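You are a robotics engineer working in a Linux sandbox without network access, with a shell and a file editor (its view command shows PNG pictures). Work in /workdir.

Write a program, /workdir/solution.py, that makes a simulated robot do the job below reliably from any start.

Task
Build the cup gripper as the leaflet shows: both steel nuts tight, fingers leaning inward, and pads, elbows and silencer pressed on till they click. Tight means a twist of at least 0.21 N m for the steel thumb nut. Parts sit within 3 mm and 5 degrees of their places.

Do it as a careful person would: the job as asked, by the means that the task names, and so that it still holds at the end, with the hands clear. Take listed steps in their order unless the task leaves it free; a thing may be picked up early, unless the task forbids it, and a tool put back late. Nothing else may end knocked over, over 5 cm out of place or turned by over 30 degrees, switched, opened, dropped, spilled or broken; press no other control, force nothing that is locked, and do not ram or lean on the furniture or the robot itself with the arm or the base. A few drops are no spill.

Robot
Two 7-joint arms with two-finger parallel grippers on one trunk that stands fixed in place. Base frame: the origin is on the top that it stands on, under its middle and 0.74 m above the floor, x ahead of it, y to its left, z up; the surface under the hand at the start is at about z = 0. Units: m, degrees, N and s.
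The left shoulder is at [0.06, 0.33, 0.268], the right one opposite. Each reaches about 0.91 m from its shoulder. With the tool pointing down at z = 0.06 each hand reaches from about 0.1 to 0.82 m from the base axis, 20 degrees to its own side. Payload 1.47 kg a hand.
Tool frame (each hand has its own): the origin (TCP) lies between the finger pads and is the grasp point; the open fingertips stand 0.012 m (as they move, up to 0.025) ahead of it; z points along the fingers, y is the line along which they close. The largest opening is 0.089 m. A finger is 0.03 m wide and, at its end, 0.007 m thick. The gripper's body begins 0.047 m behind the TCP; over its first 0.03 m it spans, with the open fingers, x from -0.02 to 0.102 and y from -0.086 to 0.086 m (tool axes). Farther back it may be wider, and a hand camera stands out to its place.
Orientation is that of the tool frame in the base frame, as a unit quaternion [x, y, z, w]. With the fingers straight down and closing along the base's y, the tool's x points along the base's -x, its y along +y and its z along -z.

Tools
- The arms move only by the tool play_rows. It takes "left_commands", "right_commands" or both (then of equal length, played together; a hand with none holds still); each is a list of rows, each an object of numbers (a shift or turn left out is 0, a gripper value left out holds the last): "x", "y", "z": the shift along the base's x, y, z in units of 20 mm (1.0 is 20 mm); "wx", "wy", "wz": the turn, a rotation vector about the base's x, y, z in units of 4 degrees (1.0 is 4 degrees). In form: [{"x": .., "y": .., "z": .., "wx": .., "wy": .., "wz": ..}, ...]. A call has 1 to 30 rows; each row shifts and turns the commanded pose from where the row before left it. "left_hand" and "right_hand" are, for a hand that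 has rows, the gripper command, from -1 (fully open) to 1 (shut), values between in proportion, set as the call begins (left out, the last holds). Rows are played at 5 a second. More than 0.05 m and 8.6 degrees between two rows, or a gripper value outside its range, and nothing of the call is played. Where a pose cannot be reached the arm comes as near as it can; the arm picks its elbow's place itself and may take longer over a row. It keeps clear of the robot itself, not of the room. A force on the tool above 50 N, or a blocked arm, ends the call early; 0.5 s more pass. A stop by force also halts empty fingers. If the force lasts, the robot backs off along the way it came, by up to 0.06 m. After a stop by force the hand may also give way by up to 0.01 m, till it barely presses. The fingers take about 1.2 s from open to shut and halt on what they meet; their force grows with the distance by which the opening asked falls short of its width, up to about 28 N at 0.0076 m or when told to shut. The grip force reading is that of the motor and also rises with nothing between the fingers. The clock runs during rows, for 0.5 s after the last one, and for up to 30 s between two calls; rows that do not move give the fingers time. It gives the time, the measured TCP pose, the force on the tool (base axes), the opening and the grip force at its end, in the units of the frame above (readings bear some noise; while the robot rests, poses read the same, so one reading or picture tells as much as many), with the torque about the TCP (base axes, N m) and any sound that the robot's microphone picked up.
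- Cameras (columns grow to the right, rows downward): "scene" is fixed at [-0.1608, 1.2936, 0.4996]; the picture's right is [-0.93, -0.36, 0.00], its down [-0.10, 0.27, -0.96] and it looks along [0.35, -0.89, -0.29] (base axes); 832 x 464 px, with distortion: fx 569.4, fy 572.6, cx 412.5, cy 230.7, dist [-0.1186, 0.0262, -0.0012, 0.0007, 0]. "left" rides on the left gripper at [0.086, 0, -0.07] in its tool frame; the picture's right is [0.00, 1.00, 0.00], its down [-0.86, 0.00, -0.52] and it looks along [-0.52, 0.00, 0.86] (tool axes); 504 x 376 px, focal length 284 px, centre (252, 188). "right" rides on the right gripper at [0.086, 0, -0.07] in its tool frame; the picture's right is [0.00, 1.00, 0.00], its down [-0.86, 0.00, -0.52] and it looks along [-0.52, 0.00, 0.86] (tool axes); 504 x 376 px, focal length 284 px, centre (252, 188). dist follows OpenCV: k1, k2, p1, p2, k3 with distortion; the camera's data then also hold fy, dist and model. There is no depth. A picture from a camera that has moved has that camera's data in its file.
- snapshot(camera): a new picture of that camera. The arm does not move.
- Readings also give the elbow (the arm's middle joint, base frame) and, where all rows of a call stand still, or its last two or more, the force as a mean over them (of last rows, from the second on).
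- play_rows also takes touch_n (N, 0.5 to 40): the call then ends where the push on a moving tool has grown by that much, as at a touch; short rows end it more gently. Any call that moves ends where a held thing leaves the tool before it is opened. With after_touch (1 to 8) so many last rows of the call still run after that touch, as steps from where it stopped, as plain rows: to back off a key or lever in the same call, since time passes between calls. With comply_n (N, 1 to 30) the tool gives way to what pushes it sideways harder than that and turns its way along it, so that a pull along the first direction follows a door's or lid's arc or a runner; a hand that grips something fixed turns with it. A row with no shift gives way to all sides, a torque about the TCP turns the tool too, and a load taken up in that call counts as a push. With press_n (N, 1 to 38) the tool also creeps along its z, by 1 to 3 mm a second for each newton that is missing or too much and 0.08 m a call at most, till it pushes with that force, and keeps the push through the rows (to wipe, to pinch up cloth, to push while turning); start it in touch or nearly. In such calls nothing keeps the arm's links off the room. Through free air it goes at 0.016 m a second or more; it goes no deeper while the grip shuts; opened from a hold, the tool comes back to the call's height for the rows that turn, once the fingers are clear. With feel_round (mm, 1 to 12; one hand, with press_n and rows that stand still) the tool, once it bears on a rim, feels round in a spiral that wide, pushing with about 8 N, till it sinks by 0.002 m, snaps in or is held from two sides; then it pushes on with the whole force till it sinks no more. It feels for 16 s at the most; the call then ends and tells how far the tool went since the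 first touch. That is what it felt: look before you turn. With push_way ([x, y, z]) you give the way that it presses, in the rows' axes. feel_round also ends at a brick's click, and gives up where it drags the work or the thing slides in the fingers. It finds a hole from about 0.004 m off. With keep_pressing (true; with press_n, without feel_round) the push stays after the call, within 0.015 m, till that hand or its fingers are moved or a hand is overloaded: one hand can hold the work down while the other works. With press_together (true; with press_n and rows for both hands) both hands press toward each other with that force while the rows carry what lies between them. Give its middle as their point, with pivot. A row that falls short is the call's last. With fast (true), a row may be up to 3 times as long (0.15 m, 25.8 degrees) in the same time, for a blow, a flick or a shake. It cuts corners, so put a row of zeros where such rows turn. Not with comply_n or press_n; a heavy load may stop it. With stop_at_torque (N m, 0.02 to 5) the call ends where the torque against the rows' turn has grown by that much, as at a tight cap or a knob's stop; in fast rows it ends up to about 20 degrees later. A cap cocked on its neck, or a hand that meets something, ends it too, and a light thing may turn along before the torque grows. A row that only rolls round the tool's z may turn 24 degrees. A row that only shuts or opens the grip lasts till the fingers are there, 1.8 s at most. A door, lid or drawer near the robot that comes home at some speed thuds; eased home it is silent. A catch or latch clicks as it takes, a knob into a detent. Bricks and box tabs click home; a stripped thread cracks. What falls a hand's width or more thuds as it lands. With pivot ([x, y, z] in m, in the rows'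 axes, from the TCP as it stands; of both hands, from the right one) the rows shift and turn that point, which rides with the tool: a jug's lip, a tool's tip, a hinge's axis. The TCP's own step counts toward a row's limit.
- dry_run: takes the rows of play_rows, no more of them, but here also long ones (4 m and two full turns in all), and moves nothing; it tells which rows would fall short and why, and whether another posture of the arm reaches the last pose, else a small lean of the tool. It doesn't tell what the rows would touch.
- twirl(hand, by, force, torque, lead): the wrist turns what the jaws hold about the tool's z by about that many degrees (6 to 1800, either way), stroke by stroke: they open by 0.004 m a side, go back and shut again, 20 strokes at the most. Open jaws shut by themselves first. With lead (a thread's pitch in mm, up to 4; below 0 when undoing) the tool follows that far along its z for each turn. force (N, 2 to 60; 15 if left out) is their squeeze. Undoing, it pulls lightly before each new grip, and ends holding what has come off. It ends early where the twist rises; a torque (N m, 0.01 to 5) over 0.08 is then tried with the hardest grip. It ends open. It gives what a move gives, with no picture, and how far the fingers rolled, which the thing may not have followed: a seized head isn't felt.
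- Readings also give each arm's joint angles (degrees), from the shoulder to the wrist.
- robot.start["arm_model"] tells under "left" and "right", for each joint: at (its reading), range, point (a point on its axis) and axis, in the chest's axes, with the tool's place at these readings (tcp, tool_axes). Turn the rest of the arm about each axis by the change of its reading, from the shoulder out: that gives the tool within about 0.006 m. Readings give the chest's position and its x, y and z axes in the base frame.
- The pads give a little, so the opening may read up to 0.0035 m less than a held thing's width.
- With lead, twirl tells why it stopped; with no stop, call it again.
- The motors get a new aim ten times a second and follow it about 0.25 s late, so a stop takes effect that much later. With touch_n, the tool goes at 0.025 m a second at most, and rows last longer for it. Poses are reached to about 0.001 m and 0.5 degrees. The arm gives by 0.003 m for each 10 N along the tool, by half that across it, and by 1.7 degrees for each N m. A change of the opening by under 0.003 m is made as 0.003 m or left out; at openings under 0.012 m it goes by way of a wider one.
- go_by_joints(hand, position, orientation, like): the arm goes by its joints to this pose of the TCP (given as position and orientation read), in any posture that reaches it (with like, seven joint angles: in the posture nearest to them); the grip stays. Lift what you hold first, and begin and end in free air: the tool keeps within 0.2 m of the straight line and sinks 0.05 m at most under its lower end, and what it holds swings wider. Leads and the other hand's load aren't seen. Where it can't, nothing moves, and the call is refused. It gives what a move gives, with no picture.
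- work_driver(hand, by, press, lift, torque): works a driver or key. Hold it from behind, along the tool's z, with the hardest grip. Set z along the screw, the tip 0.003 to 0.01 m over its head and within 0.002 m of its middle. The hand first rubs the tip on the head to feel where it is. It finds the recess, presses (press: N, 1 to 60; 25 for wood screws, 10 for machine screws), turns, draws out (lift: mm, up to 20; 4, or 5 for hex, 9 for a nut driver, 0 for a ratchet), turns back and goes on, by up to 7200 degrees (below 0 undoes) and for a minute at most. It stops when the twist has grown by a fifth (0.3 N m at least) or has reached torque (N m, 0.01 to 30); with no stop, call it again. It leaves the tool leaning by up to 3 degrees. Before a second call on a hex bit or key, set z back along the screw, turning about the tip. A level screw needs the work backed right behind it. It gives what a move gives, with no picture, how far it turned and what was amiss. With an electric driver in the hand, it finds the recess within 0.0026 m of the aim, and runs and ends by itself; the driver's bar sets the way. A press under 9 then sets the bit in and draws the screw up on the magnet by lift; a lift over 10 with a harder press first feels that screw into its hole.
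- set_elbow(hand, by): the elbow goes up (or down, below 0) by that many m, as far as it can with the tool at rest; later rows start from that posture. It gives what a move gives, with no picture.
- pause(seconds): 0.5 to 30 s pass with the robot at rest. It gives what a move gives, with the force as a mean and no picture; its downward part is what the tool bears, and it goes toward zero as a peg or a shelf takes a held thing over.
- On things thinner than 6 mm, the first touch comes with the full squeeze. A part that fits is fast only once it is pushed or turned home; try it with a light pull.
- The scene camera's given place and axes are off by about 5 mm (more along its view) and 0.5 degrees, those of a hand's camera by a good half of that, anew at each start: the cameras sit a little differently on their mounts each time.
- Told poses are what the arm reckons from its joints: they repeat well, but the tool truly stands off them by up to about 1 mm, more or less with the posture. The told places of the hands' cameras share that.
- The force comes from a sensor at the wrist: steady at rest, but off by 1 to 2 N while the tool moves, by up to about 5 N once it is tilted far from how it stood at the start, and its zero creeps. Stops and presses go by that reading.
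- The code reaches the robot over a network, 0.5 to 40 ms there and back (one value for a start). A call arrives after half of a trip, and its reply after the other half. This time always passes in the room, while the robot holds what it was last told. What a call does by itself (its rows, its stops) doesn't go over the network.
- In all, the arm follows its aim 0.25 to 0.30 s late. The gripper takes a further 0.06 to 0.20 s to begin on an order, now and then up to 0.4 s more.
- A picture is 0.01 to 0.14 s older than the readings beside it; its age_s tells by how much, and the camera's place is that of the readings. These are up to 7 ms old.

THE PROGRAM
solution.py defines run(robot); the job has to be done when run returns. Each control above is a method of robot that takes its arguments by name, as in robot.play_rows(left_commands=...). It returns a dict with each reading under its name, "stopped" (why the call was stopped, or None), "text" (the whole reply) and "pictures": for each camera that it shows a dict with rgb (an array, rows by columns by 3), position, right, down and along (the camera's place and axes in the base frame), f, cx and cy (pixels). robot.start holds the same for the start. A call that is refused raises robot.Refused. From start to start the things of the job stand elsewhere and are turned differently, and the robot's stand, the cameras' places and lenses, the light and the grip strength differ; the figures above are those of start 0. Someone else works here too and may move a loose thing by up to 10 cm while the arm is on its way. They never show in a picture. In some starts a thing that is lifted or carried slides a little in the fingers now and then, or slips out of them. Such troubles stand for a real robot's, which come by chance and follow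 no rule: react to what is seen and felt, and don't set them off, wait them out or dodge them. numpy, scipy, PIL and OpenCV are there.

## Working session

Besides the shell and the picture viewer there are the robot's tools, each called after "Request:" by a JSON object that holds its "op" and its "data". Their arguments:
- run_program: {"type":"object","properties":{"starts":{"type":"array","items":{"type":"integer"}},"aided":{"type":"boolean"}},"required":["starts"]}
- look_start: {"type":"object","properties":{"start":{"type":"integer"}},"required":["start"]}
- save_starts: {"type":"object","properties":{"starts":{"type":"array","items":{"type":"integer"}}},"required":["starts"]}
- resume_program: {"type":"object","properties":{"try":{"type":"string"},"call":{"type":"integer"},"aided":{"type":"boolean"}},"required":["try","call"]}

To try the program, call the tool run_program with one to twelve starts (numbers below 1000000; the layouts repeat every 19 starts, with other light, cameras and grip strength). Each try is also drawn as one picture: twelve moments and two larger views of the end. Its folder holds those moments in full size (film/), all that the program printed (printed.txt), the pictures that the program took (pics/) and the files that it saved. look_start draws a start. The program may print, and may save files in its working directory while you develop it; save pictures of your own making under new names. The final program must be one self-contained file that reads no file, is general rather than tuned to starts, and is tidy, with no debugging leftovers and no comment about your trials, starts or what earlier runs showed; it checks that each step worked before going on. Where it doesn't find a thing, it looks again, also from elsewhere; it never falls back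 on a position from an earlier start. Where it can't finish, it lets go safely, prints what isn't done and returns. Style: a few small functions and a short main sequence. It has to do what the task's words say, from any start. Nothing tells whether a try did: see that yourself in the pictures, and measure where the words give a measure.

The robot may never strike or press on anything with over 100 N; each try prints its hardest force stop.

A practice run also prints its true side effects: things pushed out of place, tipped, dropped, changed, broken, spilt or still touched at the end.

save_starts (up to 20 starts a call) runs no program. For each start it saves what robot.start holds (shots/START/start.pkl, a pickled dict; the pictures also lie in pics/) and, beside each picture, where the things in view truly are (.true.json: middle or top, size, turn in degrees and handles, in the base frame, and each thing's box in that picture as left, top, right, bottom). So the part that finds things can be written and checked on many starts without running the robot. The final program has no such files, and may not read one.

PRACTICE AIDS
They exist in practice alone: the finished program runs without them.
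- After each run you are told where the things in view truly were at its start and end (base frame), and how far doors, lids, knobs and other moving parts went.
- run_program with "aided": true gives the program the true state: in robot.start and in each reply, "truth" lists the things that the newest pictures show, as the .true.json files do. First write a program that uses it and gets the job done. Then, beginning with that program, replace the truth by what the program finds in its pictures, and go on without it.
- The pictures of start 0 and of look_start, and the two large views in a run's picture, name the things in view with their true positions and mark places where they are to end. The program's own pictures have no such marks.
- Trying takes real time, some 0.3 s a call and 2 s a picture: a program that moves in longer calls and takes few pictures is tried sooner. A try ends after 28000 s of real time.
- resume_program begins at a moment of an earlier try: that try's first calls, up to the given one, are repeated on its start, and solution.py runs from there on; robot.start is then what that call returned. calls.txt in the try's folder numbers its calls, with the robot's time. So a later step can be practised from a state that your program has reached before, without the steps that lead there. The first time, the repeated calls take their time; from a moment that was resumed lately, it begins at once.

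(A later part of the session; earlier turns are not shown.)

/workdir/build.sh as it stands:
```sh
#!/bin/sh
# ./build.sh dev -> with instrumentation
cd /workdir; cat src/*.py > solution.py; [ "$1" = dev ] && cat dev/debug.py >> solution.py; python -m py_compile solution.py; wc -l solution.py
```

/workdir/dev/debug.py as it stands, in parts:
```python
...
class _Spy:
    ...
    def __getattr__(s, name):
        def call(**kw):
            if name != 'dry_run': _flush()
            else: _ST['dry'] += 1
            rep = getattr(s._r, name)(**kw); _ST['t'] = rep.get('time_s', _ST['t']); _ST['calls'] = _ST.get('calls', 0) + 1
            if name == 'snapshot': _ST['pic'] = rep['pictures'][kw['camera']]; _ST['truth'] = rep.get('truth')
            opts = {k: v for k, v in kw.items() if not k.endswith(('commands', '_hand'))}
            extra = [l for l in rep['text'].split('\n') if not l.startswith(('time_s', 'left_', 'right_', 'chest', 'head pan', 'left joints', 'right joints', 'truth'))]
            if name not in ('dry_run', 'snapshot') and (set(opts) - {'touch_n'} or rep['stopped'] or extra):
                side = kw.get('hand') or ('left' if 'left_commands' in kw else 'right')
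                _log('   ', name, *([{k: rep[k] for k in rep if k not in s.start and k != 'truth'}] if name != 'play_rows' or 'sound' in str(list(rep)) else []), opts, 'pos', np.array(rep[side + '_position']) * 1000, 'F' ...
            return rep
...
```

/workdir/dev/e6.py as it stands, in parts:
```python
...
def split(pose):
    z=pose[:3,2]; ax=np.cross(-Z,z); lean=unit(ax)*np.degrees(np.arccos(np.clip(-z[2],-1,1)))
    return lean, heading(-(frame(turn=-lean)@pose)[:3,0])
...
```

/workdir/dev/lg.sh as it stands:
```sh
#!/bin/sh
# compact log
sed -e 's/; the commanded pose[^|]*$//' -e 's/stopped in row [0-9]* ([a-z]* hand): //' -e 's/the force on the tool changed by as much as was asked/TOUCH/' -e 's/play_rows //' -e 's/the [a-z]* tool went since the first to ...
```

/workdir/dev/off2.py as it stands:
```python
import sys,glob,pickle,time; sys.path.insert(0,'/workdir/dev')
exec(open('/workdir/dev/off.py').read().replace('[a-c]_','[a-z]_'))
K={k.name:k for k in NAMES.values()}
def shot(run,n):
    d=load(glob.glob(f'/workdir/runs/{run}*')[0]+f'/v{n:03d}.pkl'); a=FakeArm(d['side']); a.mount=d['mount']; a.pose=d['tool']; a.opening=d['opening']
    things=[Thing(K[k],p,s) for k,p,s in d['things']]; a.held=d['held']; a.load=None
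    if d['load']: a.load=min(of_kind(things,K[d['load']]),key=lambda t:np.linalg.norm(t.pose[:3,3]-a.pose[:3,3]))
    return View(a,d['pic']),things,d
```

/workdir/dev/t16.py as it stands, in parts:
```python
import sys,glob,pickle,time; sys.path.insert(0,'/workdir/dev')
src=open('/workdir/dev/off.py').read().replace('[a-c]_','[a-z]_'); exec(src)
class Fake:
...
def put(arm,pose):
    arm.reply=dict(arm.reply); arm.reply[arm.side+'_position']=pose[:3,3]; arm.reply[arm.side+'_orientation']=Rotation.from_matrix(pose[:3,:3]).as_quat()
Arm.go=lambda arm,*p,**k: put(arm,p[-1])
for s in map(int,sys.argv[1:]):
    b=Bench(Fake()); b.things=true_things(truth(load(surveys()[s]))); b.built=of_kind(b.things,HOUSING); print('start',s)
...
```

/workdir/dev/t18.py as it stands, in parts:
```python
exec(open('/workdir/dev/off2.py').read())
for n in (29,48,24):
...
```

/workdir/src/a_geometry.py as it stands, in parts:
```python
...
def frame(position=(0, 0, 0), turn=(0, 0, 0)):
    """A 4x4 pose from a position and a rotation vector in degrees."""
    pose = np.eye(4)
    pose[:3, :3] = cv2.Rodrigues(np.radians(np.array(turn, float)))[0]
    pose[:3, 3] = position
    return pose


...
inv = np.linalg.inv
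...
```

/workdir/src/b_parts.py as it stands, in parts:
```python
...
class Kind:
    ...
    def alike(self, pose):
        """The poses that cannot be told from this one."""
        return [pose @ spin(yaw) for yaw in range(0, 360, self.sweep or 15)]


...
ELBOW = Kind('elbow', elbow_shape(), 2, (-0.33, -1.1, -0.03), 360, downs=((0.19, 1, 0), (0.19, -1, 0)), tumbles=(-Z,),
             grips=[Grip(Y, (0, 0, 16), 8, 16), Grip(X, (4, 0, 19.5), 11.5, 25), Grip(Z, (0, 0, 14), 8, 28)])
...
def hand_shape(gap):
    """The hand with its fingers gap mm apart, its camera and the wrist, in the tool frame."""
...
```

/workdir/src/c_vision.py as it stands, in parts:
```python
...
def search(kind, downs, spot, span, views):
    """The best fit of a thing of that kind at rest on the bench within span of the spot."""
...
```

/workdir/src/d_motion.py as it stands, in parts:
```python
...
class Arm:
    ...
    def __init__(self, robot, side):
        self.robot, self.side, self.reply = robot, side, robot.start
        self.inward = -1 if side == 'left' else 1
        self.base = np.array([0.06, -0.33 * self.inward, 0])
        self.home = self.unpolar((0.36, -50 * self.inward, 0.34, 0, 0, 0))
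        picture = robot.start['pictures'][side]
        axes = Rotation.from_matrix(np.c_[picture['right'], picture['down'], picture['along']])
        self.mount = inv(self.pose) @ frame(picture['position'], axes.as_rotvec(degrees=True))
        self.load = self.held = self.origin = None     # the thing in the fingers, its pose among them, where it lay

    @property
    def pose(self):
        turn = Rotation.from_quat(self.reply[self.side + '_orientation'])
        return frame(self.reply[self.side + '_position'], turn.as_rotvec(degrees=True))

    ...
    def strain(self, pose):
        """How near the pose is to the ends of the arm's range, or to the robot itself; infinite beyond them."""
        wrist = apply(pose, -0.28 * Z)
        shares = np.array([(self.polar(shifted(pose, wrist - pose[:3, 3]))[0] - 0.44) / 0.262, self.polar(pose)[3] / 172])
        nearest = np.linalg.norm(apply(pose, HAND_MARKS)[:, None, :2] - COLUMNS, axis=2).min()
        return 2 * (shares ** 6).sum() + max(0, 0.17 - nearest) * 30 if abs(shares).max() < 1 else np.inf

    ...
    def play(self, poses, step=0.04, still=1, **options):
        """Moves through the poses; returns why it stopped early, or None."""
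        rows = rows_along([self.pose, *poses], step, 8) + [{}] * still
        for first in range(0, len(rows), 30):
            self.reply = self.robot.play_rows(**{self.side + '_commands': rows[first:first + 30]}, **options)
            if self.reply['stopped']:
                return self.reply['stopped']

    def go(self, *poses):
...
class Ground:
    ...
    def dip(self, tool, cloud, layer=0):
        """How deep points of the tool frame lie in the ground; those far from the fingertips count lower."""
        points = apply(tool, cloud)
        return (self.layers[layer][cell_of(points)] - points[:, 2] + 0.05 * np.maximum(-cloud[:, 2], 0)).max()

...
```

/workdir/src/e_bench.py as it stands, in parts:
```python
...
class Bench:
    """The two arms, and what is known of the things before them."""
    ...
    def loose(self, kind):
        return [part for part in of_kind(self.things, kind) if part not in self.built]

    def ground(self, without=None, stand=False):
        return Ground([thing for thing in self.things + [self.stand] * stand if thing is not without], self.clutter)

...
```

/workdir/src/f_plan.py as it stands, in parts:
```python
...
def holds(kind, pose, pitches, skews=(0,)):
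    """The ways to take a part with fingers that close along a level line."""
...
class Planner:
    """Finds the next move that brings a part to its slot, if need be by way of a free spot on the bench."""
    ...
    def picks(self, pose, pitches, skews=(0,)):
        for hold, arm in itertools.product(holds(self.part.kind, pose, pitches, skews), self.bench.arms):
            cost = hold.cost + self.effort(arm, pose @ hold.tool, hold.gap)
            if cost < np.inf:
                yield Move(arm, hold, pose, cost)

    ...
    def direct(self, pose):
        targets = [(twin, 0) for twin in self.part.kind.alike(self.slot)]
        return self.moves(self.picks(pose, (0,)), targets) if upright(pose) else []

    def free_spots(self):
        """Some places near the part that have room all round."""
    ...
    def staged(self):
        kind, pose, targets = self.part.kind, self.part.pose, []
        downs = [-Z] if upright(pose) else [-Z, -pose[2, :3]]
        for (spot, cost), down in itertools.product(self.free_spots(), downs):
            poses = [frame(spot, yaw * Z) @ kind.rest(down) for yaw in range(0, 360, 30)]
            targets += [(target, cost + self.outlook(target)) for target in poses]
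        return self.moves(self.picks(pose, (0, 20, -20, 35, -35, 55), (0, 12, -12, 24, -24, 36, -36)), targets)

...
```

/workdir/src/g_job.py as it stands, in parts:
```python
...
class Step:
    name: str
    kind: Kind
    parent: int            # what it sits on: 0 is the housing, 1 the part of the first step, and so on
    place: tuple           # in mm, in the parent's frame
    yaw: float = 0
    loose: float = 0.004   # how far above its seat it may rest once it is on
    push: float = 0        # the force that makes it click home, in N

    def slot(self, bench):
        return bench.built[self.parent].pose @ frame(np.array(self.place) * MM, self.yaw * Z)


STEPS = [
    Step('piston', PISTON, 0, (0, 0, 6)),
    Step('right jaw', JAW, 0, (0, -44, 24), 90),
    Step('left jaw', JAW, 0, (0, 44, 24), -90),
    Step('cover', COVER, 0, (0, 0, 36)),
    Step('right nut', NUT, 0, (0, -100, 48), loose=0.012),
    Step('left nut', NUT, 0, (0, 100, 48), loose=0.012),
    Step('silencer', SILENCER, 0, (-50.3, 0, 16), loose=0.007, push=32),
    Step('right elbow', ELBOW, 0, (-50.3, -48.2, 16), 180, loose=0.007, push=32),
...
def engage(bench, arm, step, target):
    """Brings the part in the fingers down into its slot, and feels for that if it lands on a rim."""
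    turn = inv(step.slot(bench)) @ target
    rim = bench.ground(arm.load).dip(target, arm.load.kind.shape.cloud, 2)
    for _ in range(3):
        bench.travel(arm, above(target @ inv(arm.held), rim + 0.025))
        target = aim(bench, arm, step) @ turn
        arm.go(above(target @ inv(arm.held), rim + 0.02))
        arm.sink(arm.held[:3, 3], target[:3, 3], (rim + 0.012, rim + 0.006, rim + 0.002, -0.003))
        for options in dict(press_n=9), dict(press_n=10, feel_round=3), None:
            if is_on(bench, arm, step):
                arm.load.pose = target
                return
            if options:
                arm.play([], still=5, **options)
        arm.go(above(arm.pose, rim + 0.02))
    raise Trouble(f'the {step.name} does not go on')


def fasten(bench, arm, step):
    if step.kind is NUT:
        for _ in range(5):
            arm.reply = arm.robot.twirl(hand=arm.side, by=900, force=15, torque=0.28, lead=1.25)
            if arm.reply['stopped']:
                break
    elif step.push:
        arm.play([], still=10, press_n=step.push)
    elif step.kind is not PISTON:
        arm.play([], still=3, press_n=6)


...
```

Request:
{"op": "run_program", "data": {"starts": [34], "aided": true}}

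```text
start 34: the program ran to its end; ended at 1321 s after 574 calls; force stops 0; side effects: none; picture: runs/016_start34/film.png
truly, at the start (base frame, m): wedge piston middle [0.374, 0.3, 0.024], turned 42.0 degrees; sliding jaw middle [0.349, -0.366, 0.021], turned 55.0 degrees; cup finger middle [0.488, -0.229, 0.038], turned -3.0 degrees; sliding jaw middle [0.17, -0.161, 0.021], turned -57.0 degrees; cup finger middle [0.556, -0.288, 0.038], turned -135.0 degrees; guide cover middle [0.441, 0.01, 0.006], turned -85.0 degrees; finger pad middle [0.359, -0.303, 0.013], turned 168.0 degrees; finger pad middle [0.413, -0.187, 0.013], turned -40.0 degrees; steel thumb nut middle [0.027, -0.132, 0.011], turned -93.0 degrees; air elbow middle [0.28, 0.225, 0.007], turned 7.0 degrees; steel thumb nut middle [0.193, -0.251, 0.011], turned 84.0 degrees; air elbow middle [0.371, 0.017, 0.007], turned -106.0 degrees; air silencer middle [0.362, 0.197, 0.01], turned -2.0 degrees; gripper leaflet middle [0.608, 0.066, 0.133], turned -85.0 degrees; cavity half middle [0.342, 0.437, 0.044], turned -90.0 degrees; cavity half middle [0.437, 0.437, 0.044], turned -90.0 degrees
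truly, at the end (base frame, m): wedge piston middle [0.307, 0.035, 0.03], turned 23.0 degrees; sliding jaw middle [0.306, 0.076, 0.045], turned 90.0 degrees; cup finger middle [0.488, -0.229, 0.038], turned -3.0 degrees; sliding jaw middle [0.307, -0.006, 0.045], turned -90.0 degrees; cup finger middle [0.556, -0.288, 0.038], turned -135.0 degrees; guide cover middle [0.307, 0.036, 0.042], turned -90.0 degrees; finger pad middle [0.359, -0.303, 0.013], turned 168.0 degrees; finger pad middle [0.413, -0.187, 0.013], turned -40.0 degrees; steel thumb nut middle [0.306, 0.135, 0.058], turned -68.0 degrees; air elbow middle [0.253, -0.013, 0.03], turned -92.0 degrees; steel thumb nut middle [0.307, -0.065, 0.058], turned 32.0 degrees; air elbow middle [0.371, 0.017, 0.007], turned -106.0 degrees; air silencer middle [0.257, 0.035, 0.034], turned -99.0 degrees; core pin middle [0.407, 0.675, 0.072], turned -90.0 degrees; guide bush middle [0.407, 0.625, 0.05], turned -90.0 degrees; cavity half middle [0.342, 0.512, 0.044], turned 90.0 degrees
piston: the piston is not where it was
left elbow: no arm can carry the elbow
left elbow: no arm can carry the elbow
left elbow: no arm can carry the elbow
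left elbow: no arm can carry the elbow

  File "solution.py", line 1309, in install
    raise Trouble(f'the {step.name} is not in place')
<run_path>.Trouble: the left elbow is not in place
```

```bash
cd /workdir && dev/lg.sh 016 34 260 | grep -v "^ \|^\[.*load\|^\[.*housing 0.[5-9]" | head -120
```

```text
[ 0.0 c0] ===== piston
[ 101.3 c48] survey hous(288,35 0.70) cove(441,10 0.85) leaf(608,66 0.87) pist(373,300 0.53) pad(413,-187 0.53) pad(359,-303 0.58) elbo(371,17 0.56) elbo(280,225 0.62) jaw(170,-161 0.51) nut(192,-251 0.49) jaw(348,-366 0.52) sile(362,197 0.54) nut(26,-132 0.53
[ 101.3 c50] move piston [373.5 300.2 23.6] left FINAL w12 pitch 0 skew 0 cost 0.0 pick [314.9 -5.4 58. -10.1 0. 0. ] place [384.5 -50.1 64.4 5.1 -0. -0.2] 0s 2 dry
[ 133.4 c54] v19 confirm piston False 0.01 [-15.7 -15. -0.1] [ -0. 0. 100.6]
[ 133.4 c54] TROUBLE in pick_up the piston is not where it was
[ 222.9 c101] survey hous(288,35 0.73) cove(441,10 0.90) leaf(608,66 0.87) pad(413,-187 0.54) pad(359,-303 0.59) elbo(371,17 0.52) elbo(280,225 0.55) jaw(170,-161 0.55) nut(193,-251 0.47) jaw(348,-366 0.57) sile(362,197 0.52) nut(26,-131 0.53) fing(488,-229 0.
[ 222.9 c103] move piston [445.5 270.9 23.8] left FINAL w12 pitch 0 skew 0 cost 0.0 pick [390. -8.7 58.2 -21.8 0. 0. ] place [384.7 -50. 64.2 5. 0. -0.1] 0s 2 dry
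[ 240.4 c107] v38 confirm piston True 0.44 [-0.2 -0.1 0.4] [-0. -0. -0.]
[ 249.3 c114] picked True opening 11.9
[ 253.7 c116] seat [307.2 35.1 6.5] parent 0.61
[ 261.1 c121] {'touch_n': 4} pos [307.8 35.1 64.7] F [-0.5, 0.4, 1.0] open 0.0119 | TOUCH
[ 261.1 c121] is_on True [ 0.4 -0.2 0.7]
[ 261.1 c121] fastened [ 0.4 -0.2 0.7]
[ 264.5 c125] done piston 0.32 [-0.1 0.2 0.1]
[ 264.5 c125] ===== right jaw
[ 264.5 c127] move jaw [ 170.3 -160.8 20.7] left FINAL w22 pitch 0 skew 0 cost 0.0 pick [506.7 -77.2 40.4 20.3 0. 0. ] place [419.4 -53.9 64.4 -36. 0.1 -0.2] 0s 2 dry
[ 270.7 c131] v41 confirm jaw True 0.57 [ 0. 0.3 -0.5] [-0. -0.1 -0.2]
[ 279.7 c138] picked True opening 22.0
[ 283.1 c140] seat [307.2 -9.1 24.6] parent 0.64
[ 289.0 c145] {'touch_n': 4} pos [307.1 -9.4 76.2] F [-0.3, 0.2, -2.4] open 0.022 | TOUCH
[ 289.0 c146] is_on False [ 0.1 -0.4 11.5]
[ 290.8 c147] {'press_n': 9} pos [307.5 -9.8 64.4] F [-3.7, 3.1, 9.5] open 0.022 | 
[ 290.8 c147] is_on True [ 0.5 -0.8 -0.3]
[ 291.9 c148] {'press_n': 6} pos [307.5 -9.8 64.5] F [-1.2, -1.9, 3.0] open 0.022 | 
[ 291.9 c148] fastened [ 0.5 -0.8 -0.2]
[ 295.7 c152] done right jaw 0.54 [-0.7 -0.1 0.2]
[ 295.7 c152] ===== left jaw
[ 305.0 c156] move jaw [ 348.2 -365.9 20.7] right FINAL w22 pitch 0 skew 0 cost 0.1 pick [292.3 -6.4 40.4 61.6 -0. 0. ] place [477.8 58.9 64.4 31.2 -0. -0. ] 0s 2 dry
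[ 312.2 c160] v45 confirm jaw True 0.50 [ 0.1 0. -0.3] [-0. 0. -0.1]
[ 321.1 c167] picked True opening 22.0
[ 327.1 c169] seat [306.8 79.5 24.6] parent 0.66
[ 333.3 c174] {'touch_n': 4} pos [306.8 80.6 64.5] F [-0.1, 0.1, -2.6] open 0.022 | TOUCH
[ 333.3 c174] is_on True [0.1 0.2 0.4]
[ 334.5 c175] {'press_n': 6} pos [307.1 81. 64.4] F [-1.5, -3.3, 5.6] open 0.022 | 
[ 334.5 c175] fastened [0.3 0.6 0.3]
[ 338.3 c179] done left jaw 0.59 [-1. -0.1 0.3]
[ 338.3 c179] ===== cover
[ 348.0 c183] move cover [440.6 10. 6.5] left FINAL w56 pitch 0 skew 0 cost 1.0 pick [497.3 -40.1 24.6 -44.8 0. 0. ] place [384.4 -50. 60.9 -39.9 -0.1 0. ] 0s 2 dry
[ 359.2 c188] v48 confirm cover True 0.83 [ 0.1 -0.4 0.5] [-0. 0. -0.]
[ 368.6 c195] picked True opening 56.0
[ 371.4 c197] seat [306.9 35.2 36. ] parent 0.86
[ 378.5 c202] {'touch_n': 4} pos [307. 34.9 67.2] F [-0.1, -1.5, -3.9] open 0.056 | TOUCH
[ 378.5 c203] is_on False [0.1 0.2 5. ]
[ 380.2 c204] {'press_n': 9} pos [307.2 35.1 60.9] F [-3.3, 2.6, 6.1] open 0.056 | 
[ 380.2 c204] is_on True [ 0.3 -0. -1.3]
[ 381.4 c205] {'press_n': 6} pos [307.2 35. 60.9] F [-1.4, 1.0, 1.5] open 0.056 | 
[ 381.4 c205] fastened [ 0.3 -0.1 -1.3]
[ 385.6 c209] done cover 0.74 [ 0.2 -0.2 0.9]
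[ 385.6 c209] ===== right nut
[ 385.6 c213] move nut [ 192.6 -250.6 10.2] left FINAL w30 pitch 0 skew 0 cost 0.6 pick [595.5 -77.1 34.6 46.6 0. 0. ] place [465.1 -58. 82.6 -2. 0. -0. ] 0s 4 dry
[ 392.7 c217] v52 confirm nut True 0.25 [ 0.2 -0. -0.2] [-0. -0. 0.]
[ 401.6 c224] picked True opening 29.7
[ 405.3 c226] v53 housing 0.48 [0.7 0.2 0. ] [-0.1 -0.1 -0.3] z 0.0
[ 405.3 c226] seat [306.6 -64.1 48.1] parent 0.48
[ 411.5 c231] {'touch_n': 4} pos [307.2 -64.9 90.4] F [-1.1, 0.6, 0.4] open 0.0297 | TOUCH
[ 411.5 c231] is_on True [ 0.4 -0.5 7.2]
[ 465.7 c232] twirl {'left_mean force': [-0.32, 0.22, 0.38], 'right_mean force': [-0.06, -0.53, -0.2], 'fingers rolled': 900.0, 'strokes': 6} {'hand': 'left', 'by': 900, 'force': 15, 'torque': 0.28, 'lead': 1.25} pos [307.4 -64.5 87.2] F [-0.2, 0.1, 0.4] open 
[ 529.7 c233] twirl {'left_mean force': [-0.44, 0.48, 0.36], 'right_mean force': [-0.11, -0.6, -0.24], 'fingers rolled': 900.0, 'strokes': 6} {'hand': 'left', 'by': 900, 'force': 15, 'torque': 0.28, 'lead': 1.25} pos [307.4 -64.9 83.9] F [-0.4, 0.4, 0.4] open 
[ 567.0 c234] twirl {'left_mean force': [-0.34, 0.26, 0.38], 'right_mean force': [-0.03, -0.62, -0.19], 'fingers rolled': 370.0, 'strokes': 4} {'hand': 'left', 'by': 900, 'force': 15, 'torque': 0.28, 'lead': 1.25} pos [307.3 -64.7 82.8] F [-0.3, 0.4, 0.3] open
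[ 567.0 c234] fastened [ 1. -0.9 -0.4]
[ 570.1 c238] v54 housing 0.41 [-0.7 -0.3 -0. ] [0.1 0.2 0.6] z -0.0
[ 570.1 c238] done right nut 0.53 [-0.4 -0.1 -0.2]
[ 570.1 c238] ===== left nut
[ 570.1 c240] move nut [ 26.2 -131.4 10.5] left FINAL w30 pitch 0 skew 0 cost 1.1 pick [462.6 -94.2 34.9 -11.3 0. -0. ] place [313.6 -38.3 82.7 -21.4 0. 0. ] 0s 2 dry
[ 578.5 c244] v55 confirm nut True 0.45 [ 0.6 -0.6 -0.4] [-0. 0. -0.]
[ 587.4 c251] picked True opening 29.0
[ 592.9 c253] v56 housing 0.49 [ 0. -0.4 0.1] [-0.1 -0.2 -0.3] z 0.0
[ 592.9 c253] seat [306.4 135.2 47.9] parent 0.49
[ 599.0 c258] {'touch_n': 4} pos [306.5 135.3 90. ] F [-0.2, 0.1, 0.1] open 0.029 | TOUCH
[ 599.0 c258] is_on True [ 0.3 -0.1 7.8]
[ 661.4 c259] twirl {'left_mean force': [-0.42, 0.2, 0.53], 'right_mean force': [-0.1, -0.74, -0.11], 'fingers rolled': 900.0, 'strokes': 7} {'hand': 'left', 'by': 900, 'force': 15, 'torque': 0.28, 'lead': 1.25} pos [306.4 135.8 86. ] F [-0.4, 0.0, 0.6] open 0
[ 724.6 c260] twirl {'left_mean force': [-0.29, 0.4, 0.18], 'right_mean force': [-0.2, -0.84, -0.31], 'fingers rolled': 900.0, 'strokes': 7} {'hand': 'left', 'by': 900, 'force': 15, 'torque': 0.28, 'lead': 1.25} pos [306.6 135.8 82.8] F [-0.2, 0.4, 0.2] open 0
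[ 761.7 c261] twirl {'left_mean force': [-0.48, 0.2, 0.31], 'right_mean force': [-0.11, -0.78, -0.3], 'fingers rolled': 363.0, 'strokes': 5} {'hand': 'left', 'by': 900, 'force': 15, 'torque': 0.28, 'lead': 1.25} pos [306.3 135.4 81. ] F [-0.7, 0.3, 0.3] open 0
[ 761.7 c261] fastened [ 0. -1.1 -1.2]
[ 765.0 c265] done left nut 0.63 [ 0.2 -0.3 -0.1]
[ 765.0 c265] ===== silencer
[ 765.0 c267] move silencer [361.8 197.2 9.9] left stage [330. 322. 0.] up=True w20 pitch -35 skew -24 cost 7.4 pick [339.6 -23.5 31. -2. 15.1 31.6] place [271.6 -6.1 28.1 96.1 55. -0. ] 2s 2 dry
[ 773.3 c271] v58 confirm silencer True 0.72 [ 0.6 0.2 -0.2] [-0. -0. -0.]
[ 782.5 c278] picked True opening 20.3
[ 795.6 c284] {'touch_n': 2} pos [330. 300.7 33.8] F [-0.5, 0.8, 0.0] open 0.0199 | TOUCH
[ 798.9 c289] move silencer [330. 322. 18.] left FINAL w20 pitch 0 skew 0 cost 3.2 pick [270.1 -1.7 39. 1.7 0. 0. ] place [353.9 -56.4 54.9 56.5 -0. 0. ] 0s 2 dry
[ 807.2 c293] v59 confirm silencer True 0.62 [-0.1 -0.5 0.1] [-0. 0. -0.]
[ 816.0 c300] picked True opening 19.6
[ 821.2 c302] seat [256.4 35.3 16.4] parent 0.64
[ 827.6 c307] {'touch_n': 4} pos [256.7 34.6 55.7] F [-0.9, 0.7, 1.9] open 0.0196 | TOUCH
[ 827.6 c307] is_on True [ 0.5 -0.5 1. ]
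[ 830.2 c308] {'press_n': 32} pos [256.7 34.7 54.2] F [-7.0, 13.7, 31.4] open 0.0196 | heard: snap
[ 830.2 c308] fastened [ 0.3 -0.1 -0.5]
[ 835.3 c313] done silencer 0.74 [ 0.3 -0. -0.1]
[ 835.3 c313] ===== right elbow
[ 850.5 c317] move elbow [279.6 225.2 7.1] right stage [271.5 248.9 7.9] up=False w28 pitch 0 skew 0 cost 10.2 pick [594.7 68.7 26.3 -53.5 -0. 0. ] place [616.7 68.6 26.3 2.1 -0. -0. ] 6s 2 dry
[ 863.0 c322] v62 confirm elbow True 0.64 [0.1 0.3 0. ] [ 0. -0. -0.7]
[ 871.8 c329] picked True opening 28.0
[ 883.4 c337] {'touch_n': 2} pos [284.4 245. 26. ] F [-0.4, -0.6, 0.2] open 0.028 | TOUCH
[ 886.8 c342] move elbow [286. 248. 7.2] right stage [288. 251.5 0. ] up=True w25 pitch 55 skew -12 cost 7.2 pick [619.1 67.1 28.1 81.7 28.5 47. ] place [617.9 66.8 31. -96.7 17.5 30.3] 5s 2 dry
[ 899.8 c346] v63 confirm elbow True 0.56 [ 0.3 0.1 -0.1] [-0. -0. -0.2]
[ 908.7 c353] picked True opening 24.8
[ 921.5 c359] {'touch_n': 2} pos [303.6 238.1 33.4] F [-0.2, -0.6, -0.2] open 0.0248 | TOUCH
[ 924.8 c364] move elbow [286. 248. 14.] right FINAL w16 pitch 0 skew 0 cost 3.2 pick [624.6 68.6 33. -8.6 -0. 0. ] place [372.9 58.2 49.3 -57.9 -0. -0.2] 0s 2 dry
[ 933.2 c368] v64 confirm elbow True 0.59 [ 1.7 2. -0.2] [-0. -0. -6.8]
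[ 941.9 c375] picked True opening 16.1
[ 946.3 c377] seat [256.6 -12.6 16.7] parent 0.67
[ 952.5 c382] {'touch_n': 4} pos [256.8 -12.2 49.8] F [-0.6, -1.0, 1.1] open 0.0161 | TOUCH
[ 952.5 c382] is_on True [-0.1 0.3 0.8]
[ 955.1 c383] {'press_n': 32} pos [258. -12.6 41.5] F [-6.0, -12.8, 32.8] open 0.0161 | heard: snap
[ 955.1 c383] fastened [ 1.1 -0.1 -7.5]
[ 959.8 c388] done right elbow 0.41 [-0.1 -0.2 -0.2]
[ 959.8 c388] ===== left elbow
[ 959.8 c388] TROUBLE in choose_move no arm can carry the elbow
[1054.4 c436] survey hous(288,35 0.60) leaf(608,66 0.87) pad(413,-187 0.56) pad(359,-303 0.58) elbo(371,17 0.51) fing(488,-229 0.52) fing(555,-289 0.56)
[1054.4 c436] TROUBLE in choose_move no arm can carry the elbow
[1142.6 c482] v102 housing 0.48 [-0.1 0.1 0.5] [ 0.1 -0. 0.1] z 0.4
[1142.6 c482] survey hous(288,35 0.48) leaf(608,66 0.87) pad(413,-187 0.54) pad(359,-303 0.57) elbo(371,17 0.55) fing(488,-229 0.53) fing(555,-288 0.53)
[1142.6 c482] TROUBLE in choose_move no arm can carry the elbow
[1232.3 c528] survey hous(287,35 0.54) leaf(608,66 0.87) pad(413,-187 0.54) pad(359,-303 0.56) elbo(371,17 0.56) fing(487,-229 0.50) fing(555,-288 0.51)
[1232.3 c528] TROUBLE in choose_move no arm can carry the elbow
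[1321.0 c574] survey hous(288,35 0.51) leaf(608,66 0.87) pad(412,-187 0.58) pad(359,-303 0.58) elbo(371,17 0.52) fing(487,-228 0.53) fing(555,-288 0.55)
[1321.0 c574] TROUBLE in install the left elbow is not in place
[1321.0 c574] Traceback (most recent call last):
<run_path>.Trouble: the left elbow is not in place
```

View /workdir/runs/016_start34/film.png

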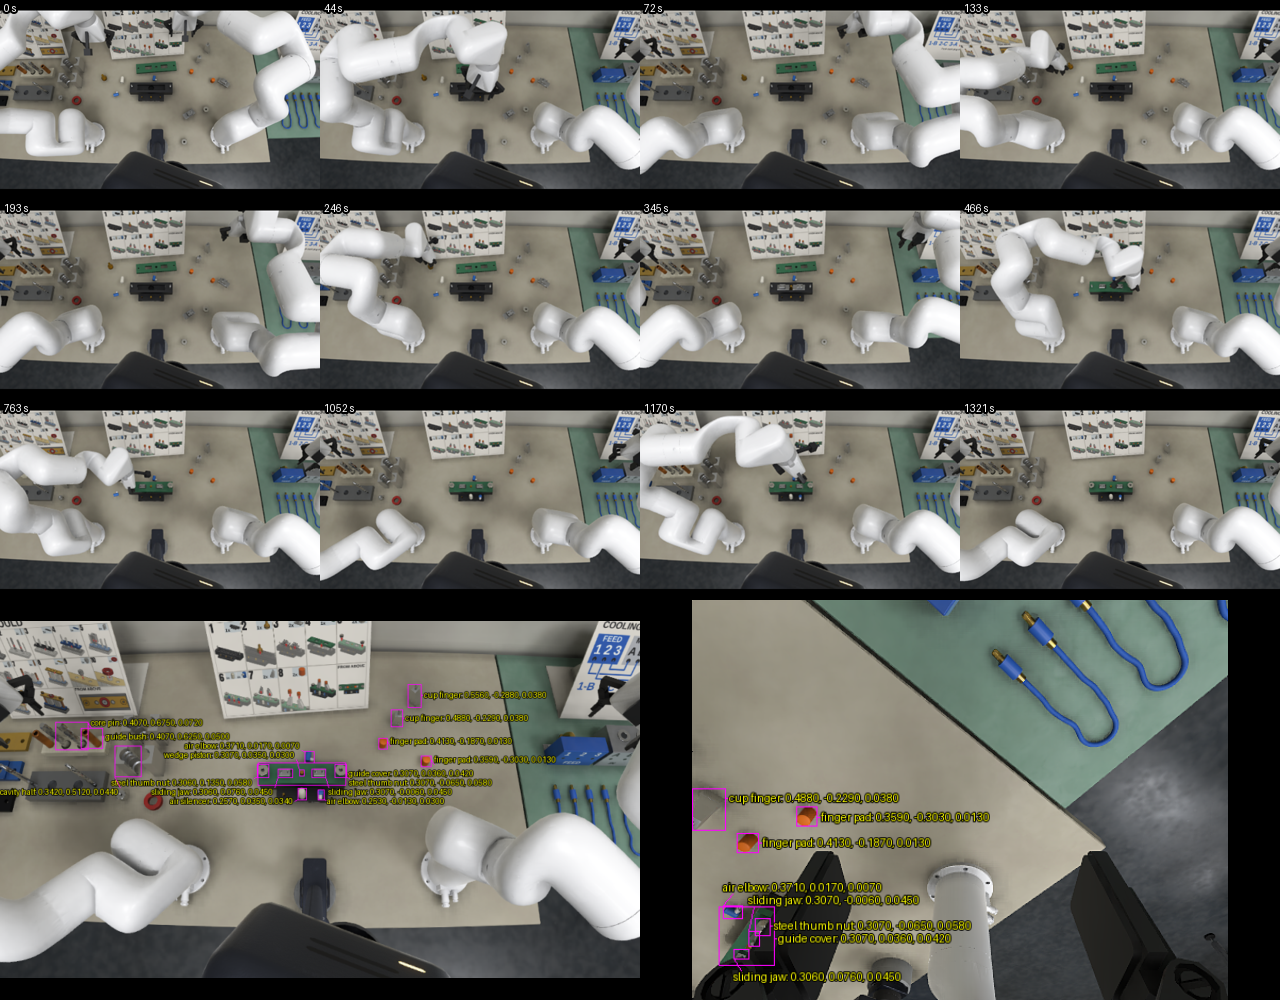

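```bash
cd /workdir && export OMP_NUM_THREADS=1 OPENBLAS_NUM_THREADS=1 && grep twirl runs/016_start34/log.txt | sed 's/.*open/open/' | cut -c1-400 && cat > dev/t19.py <<'E'
exec(open('/workdir/dev/off2.py').read())
exec(open('/workdir/dev/t16.py').read().split('for s in map')[0].split("exec(src)")[1])
v,things,d=shot('016_start34',119)
b=Bench(Fake()); b.things=things; b.built=[things[i] for i in d['built']]
for a in b.arms: put(a,a.home)
p=b.loose(ELBOW)[0]; print(p.pose)
pl=Planner(b,p,STEPS[8].slot(b))
pk=list(pl.picks(p.pose,(0,20,-20,35,-35,55),(0,12,-12,24,-24,36,-36)))
print(len(pk),[(m.arm.side[0],m.hold.width,m.hold.pitch,m.hold.skew,round(m.cost,1)) for m in sorted(pk,key=lambda m:m.cost)[:12]])
print(list(pl.free_spots())); print(len(pl.staged()), len(pl.direct(pl.part.pose)))
for t in ELBOW.alike(pl.slot):
  for h in holds(ELBOW,frame((0.3,0,0)),(0,)):
    tool=t@inv(h.held); print(h.width,[ (round(a.strain(tool),1)) for a in b.arms],[round(pl.ground.dip(tool,hand_shape(h.width+12).cloud,l)*1000,1) for l in range(3)])
E
python dev/t19.py
```

```text
open 0.0451 | fingers rolled: 900.0 / strokes: 6
open 0.0448 | fingers rolled: 900.0 / strokes: 6
open 0.0448 | fingers rolled: 370.0 / strokes: 4 / stopped: the twist at the wrist rose to the torque asked for
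open 0.0444 | fingers rolled: 900.0 / strokes: 7
open 0.0444 | fingers rolled: 900.0 / strokes: 7
open 0.0444 | fingers rolled: 363.0 / strokes: 5 / stopped: the twist at the wrist rose to the torque asked for
[[-0.14 -0.03 -0.99  0.39]
 [-0.97 -0.18  0.14  0.02]
 [-0.19  0.98  0.    0.01]
 [ 0.    0.    0.    1.  ]]
28 [('l', 25, 0, 0, np.float64(2.0)), ('r', 25, 0, 0, np.float64(2.0)), ('r', 25, 0, 0, np.float64(2.3)), ('l', 25, 0, 0, np.float64(2.6)), ('r', 25, 0, 12, np.float64(4.0)), ('l', 25, 0, 12, np.float64(4.0)), ('l', 25, 0, 12, np.float64(4.4)), ('r', 25, 0, 12, np.float64(4.5)), ('r', 25, 20, 12, np.float64(4.5)), ('l', 25, 20, 0, np.float64(4.5)), ('l', 25, 20, 12, np.float64(4.5)), ('r', 25, 20, 0, np.float64(4.5))]
[(array([0.43, 0.  , 0.  ]), np.float64(-1.746375052666567)), (array([ 0.3 , -0.18,  0.  ]), np.float64(-1.6697452210487236)), (array([0.4 , 0.23, 0.  ]), np.float64(-1.6628310792750818)), (array([ 0.19, -0.12,  0.  ]), np.float64(-1.6359645917029693)), (array([0.14, 0.1 , 0.  ]), np.float64(-1.6092294340825957))]
0 0
16 [np.float64(0.0), np.float64(0.0)] [np.float64(23.7), np.float64(23.7), np.float64(-9.2)]
16 [np.float64(0.4), np.float64(0.2)] [np.float64(23.7), np.float64(23.7), np.float64(-9.2)]
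25 [np.float64(0.0), np.float64(1.1)] [np.float64(23.2), np.float64(23.2), np.float64(23.2)]
25 [np.float64(0.7), np.float64(0.0)] [np.float64(23.2), np.float64(23.2), np.float64(23.2)]
```

```bash
cd /workdir && cat > dev/ed.py <<'E'
def sub(f, a, b):
    f='/workdir/'+f; s=open(f).read(); assert s.count(a)==1,(f,a,s.count(a)); open(f,'w').write(s.replace(a,b))
def cut(f, a, b, new):
    f='/workdir/'+f; s=open(f).read(); i=s.index(a); j=s.index(b,i) if b else len(s); open(f,'w').write(s[:i]+new+s[j:])
E
python - <<'E'
exec(open('dev/ed.py').read())
sub('src/f_plan.py',"[-Z, -pose[2, :3]]","[-Z, -pose[2, :3].round()]")
sub('src/d_motion.py',"""            if self.reply['stopped']:
                return self.reply['stopped']
""","""            self.clicked |= bool(re.search('heard:.*(snap|click)', self.reply['text']))
            if self.reply['stopped']:
                return self.reply['stopped']
""")
sub('src/d_motion.py',"where it lay\n","where it lay\n        self.clicked = False\n")
f='src/g_job.py'
sub(f,"    push: float = 0        # the force that makes it click home, in N\n","    clicks: bool = False\n")
s=open(f).read().replace("loose=0.007, push=32","clicks=True"); open(f,'w').write(s)
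sub(f,"""    elif step.push:
        arm.play([], still=10, press_n=step.push)
""","""    elif step.clicks:
        for force in (8, 12, 16, 20, 25, 30, 36):
            if not arm.clicked:
                arm.play([], still=4, press_n=force)
""")
sub(f,"    turn = inv(step.slot(bench)) @ target\n","    turn, arm.clicked = inv(step.slot(bench)) @ target, False\n")
f='dev/debug.py'
sub(f,"*([{k: rep[k] for k in rep if k not in s.start and k != 'truth'}] if name != 'play_rows' or 'sound' in str(list(rep)) else []), opts,","opts if name != 'twirl' else '',")
sub(f,"'open', rep","*(['M', rep[side + '_moment']] if name == 'twirl' else []), 'open', rep")
E
./build.sh dev
```

```text
1392 solution.py
```

Request:
{"op": "run_program", "data": {"starts": [34,22], "aided": true}}

```text
start 34: the program ran to its end; ended at 1393 s after 656 calls; force stops 0; side effects: none; picture: runs/017_start34/film.png
truly, at the start (base frame, m): wedge piston middle [0.374, 0.3, 0.024], turned 42.0 degrees; sliding jaw middle [0.349, -0.366, 0.021], turned 55.0 degrees; cup finger middle [0.488, -0.229, 0.038], turned -3.0 degrees; sliding jaw middle [0.17, -0.161, 0.021], turned -57.0 degrees; cup finger middle [0.556, -0.288, 0.038], turned -135.0 degrees; guide cover middle [0.441, 0.01, 0.006], turned -85.0 degrees; finger pad middle [0.359, -0.303, 0.013], turned 168.0 degrees; finger pad middle [0.413, -0.187, 0.013], turned -40.0 degrees; steel thumb nut middle [0.027, -0.132, 0.011], turned -93.0 degrees; air elbow middle [0.28, 0.225, 0.007], turned 7.0 degrees; steel thumb nut middle [0.193, -0.251, 0.011], turned 84.0 degrees; air elbow middle [0.371, 0.017, 0.007], turned -106.0 degrees; air silencer middle [0.362, 0.197, 0.01], turned -2.0 degrees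; gripper leaflet middle [0.608, 0.066, 0.133], turned -85.0 degrees; cavity half middle [0.342, 0.437, 0.044], turned -90.0 degrees; cavity half middle [0.437, 0.437, 0.044], turned -90.0 degrees
truly, at the end (base frame, m): wedge piston middle [0.305, 0.035, 0.03], turned 16.0 degrees; sliding jaw middle [0.305, 0.077, 0.045], turned 90.0 degrees; cup finger middle [0.305, 0.079, 0.092], turned 91.0 degrees; sliding jaw middle [0.305, -0.007, 0.045], turned -90.0 degrees; cup finger middle [0.305, -0.009, 0.092], turned -90.0 degrees; guide cover middle [0.305, 0.035, 0.042], turned -90.0 degrees; finger pad middle [0.305, 0.071, 0.125], turned -146.0 degrees; finger pad middle [0.305, -0.001, 0.125], turned -69.0 degrees; steel thumb nut middle [0.305, 0.135, 0.058], turned -71.0 degrees; air elbow middle [0.251, -0.013, 0.03], turned -92.0 degrees; steel thumb nut middle [0.305, -0.065, 0.058], turned 32.0 degrees; air elbow middle [0.251, 0.083, 0.03], turned -89.0 degrees; air silencer middle [0.255, 0.035, 0.034], turned -176.0 degrees; core pin middle [0.407, 0.675, 0.072], turned -90.0 degrees; guide bush middle [0.407, 0.625, 0.05], turned -90.0 degrees; cavity half middle [0.342, 0.512, 0.044], turned 90.0 degrees
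right nut: the nut is not where it was
silencer: the fingers met something on the way down to the silencer

start 22: the program ran to its end; ended at 851 s after 334 calls; force stops 0; side effects: none; picture: runs/017_start22/film.png
truly, at the start (base frame, m): wedge piston middle [0.274, 0.233, 0.024], turned 55.0 degrees; sliding jaw middle [0.152, -0.221, 0.021], turned 142.0 degrees; cup finger middle [0.272, -0.173, 0.038], turned -81.0 degrees; sliding jaw middle [0.263, -0.278, 0.021], turned 62.0 degrees; cup finger middle [0.411, -0.276, 0.038], turned -118.0 degrees; guide cover middle [0.384, 0.021, 0.006], turned 97.0 degrees; finger pad middle [0.164, -0.117, 0.013], turned -85.0 degrees; finger pad middle [0.157, -0.04, 0.013], turned -145.0 degrees; steel thumb nut middle [0.398, -0.173, 0.011], turned 113.0 degrees; air elbow middle [0.163, 0.226, 0.007], turned -72.0 degrees; steel thumb nut middle [0.168, -0.342, 0.011], turned -105.0 degrees; air elbow middle [0.155, 0.113, 0.007], turned -35.0 degrees; air silencer middle [0.39, 0.258, 0.01], turned 51.0 degrees; gripper leaflet middle [0.563, -0.131, 0.133], turned -88.0 degrees; gripper housing middle [0.238, 0.035, 0.032], turned -90.0 degrees; cavity half middle [0.292, 0.437, 0.044], turned -90.0 degrees
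truly, at the end (base frame, m): wedge piston middle [0.257, 0.035, 0.03], turned 41.0 degrees; sliding jaw middle [0.257, 0.076, 0.045], turned 90.0 degrees; cup finger middle [0.272, -0.173, 0.038], turned -81.0 degrees; sliding jaw middle [0.257, -0.007, 0.045], turned -90.0 degrees; cup finger middle [0.411, -0.276, 0.038], turned -118.0 degrees; guide cover middle [0.256, 0.035, 0.042], turned 90.0 degrees; finger pad middle [0.164, -0.117, 0.013], turned -85.0 degrees; finger pad middle [0.157, -0.04, 0.013], turned -145.0 degrees; steel thumb nut middle [0.257, -0.065, 0.058], turned 120.0 degrees; air elbow middle [0.163, 0.226, 0.007], turned -72.0 degrees; steel thumb nut middle [0.257, 0.135, 0.058], turned -37.0 degrees; air elbow middle [0.155, 0.113, 0.007], turned -35.0 degrees; air silencer middle [0.207, 0.035, 0.034], turned -76.0 degrees; cavity half middle [0.292, 0.437, 0.044], turned -90.0 degrees; cavity half middle [0.387, 0.437, 0.044], turned -90.0 degrees; gripper housing middle [0.238, 0.035, 0.032], turned -90.0 degrees
right elbow: the left arm fell short of its aim
"solution.py", line 814, in go
    raise Trouble(f'the {self.side} arm fell short of its aim')
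<run_path>.Trouble: the left arm fell short of its aim
```

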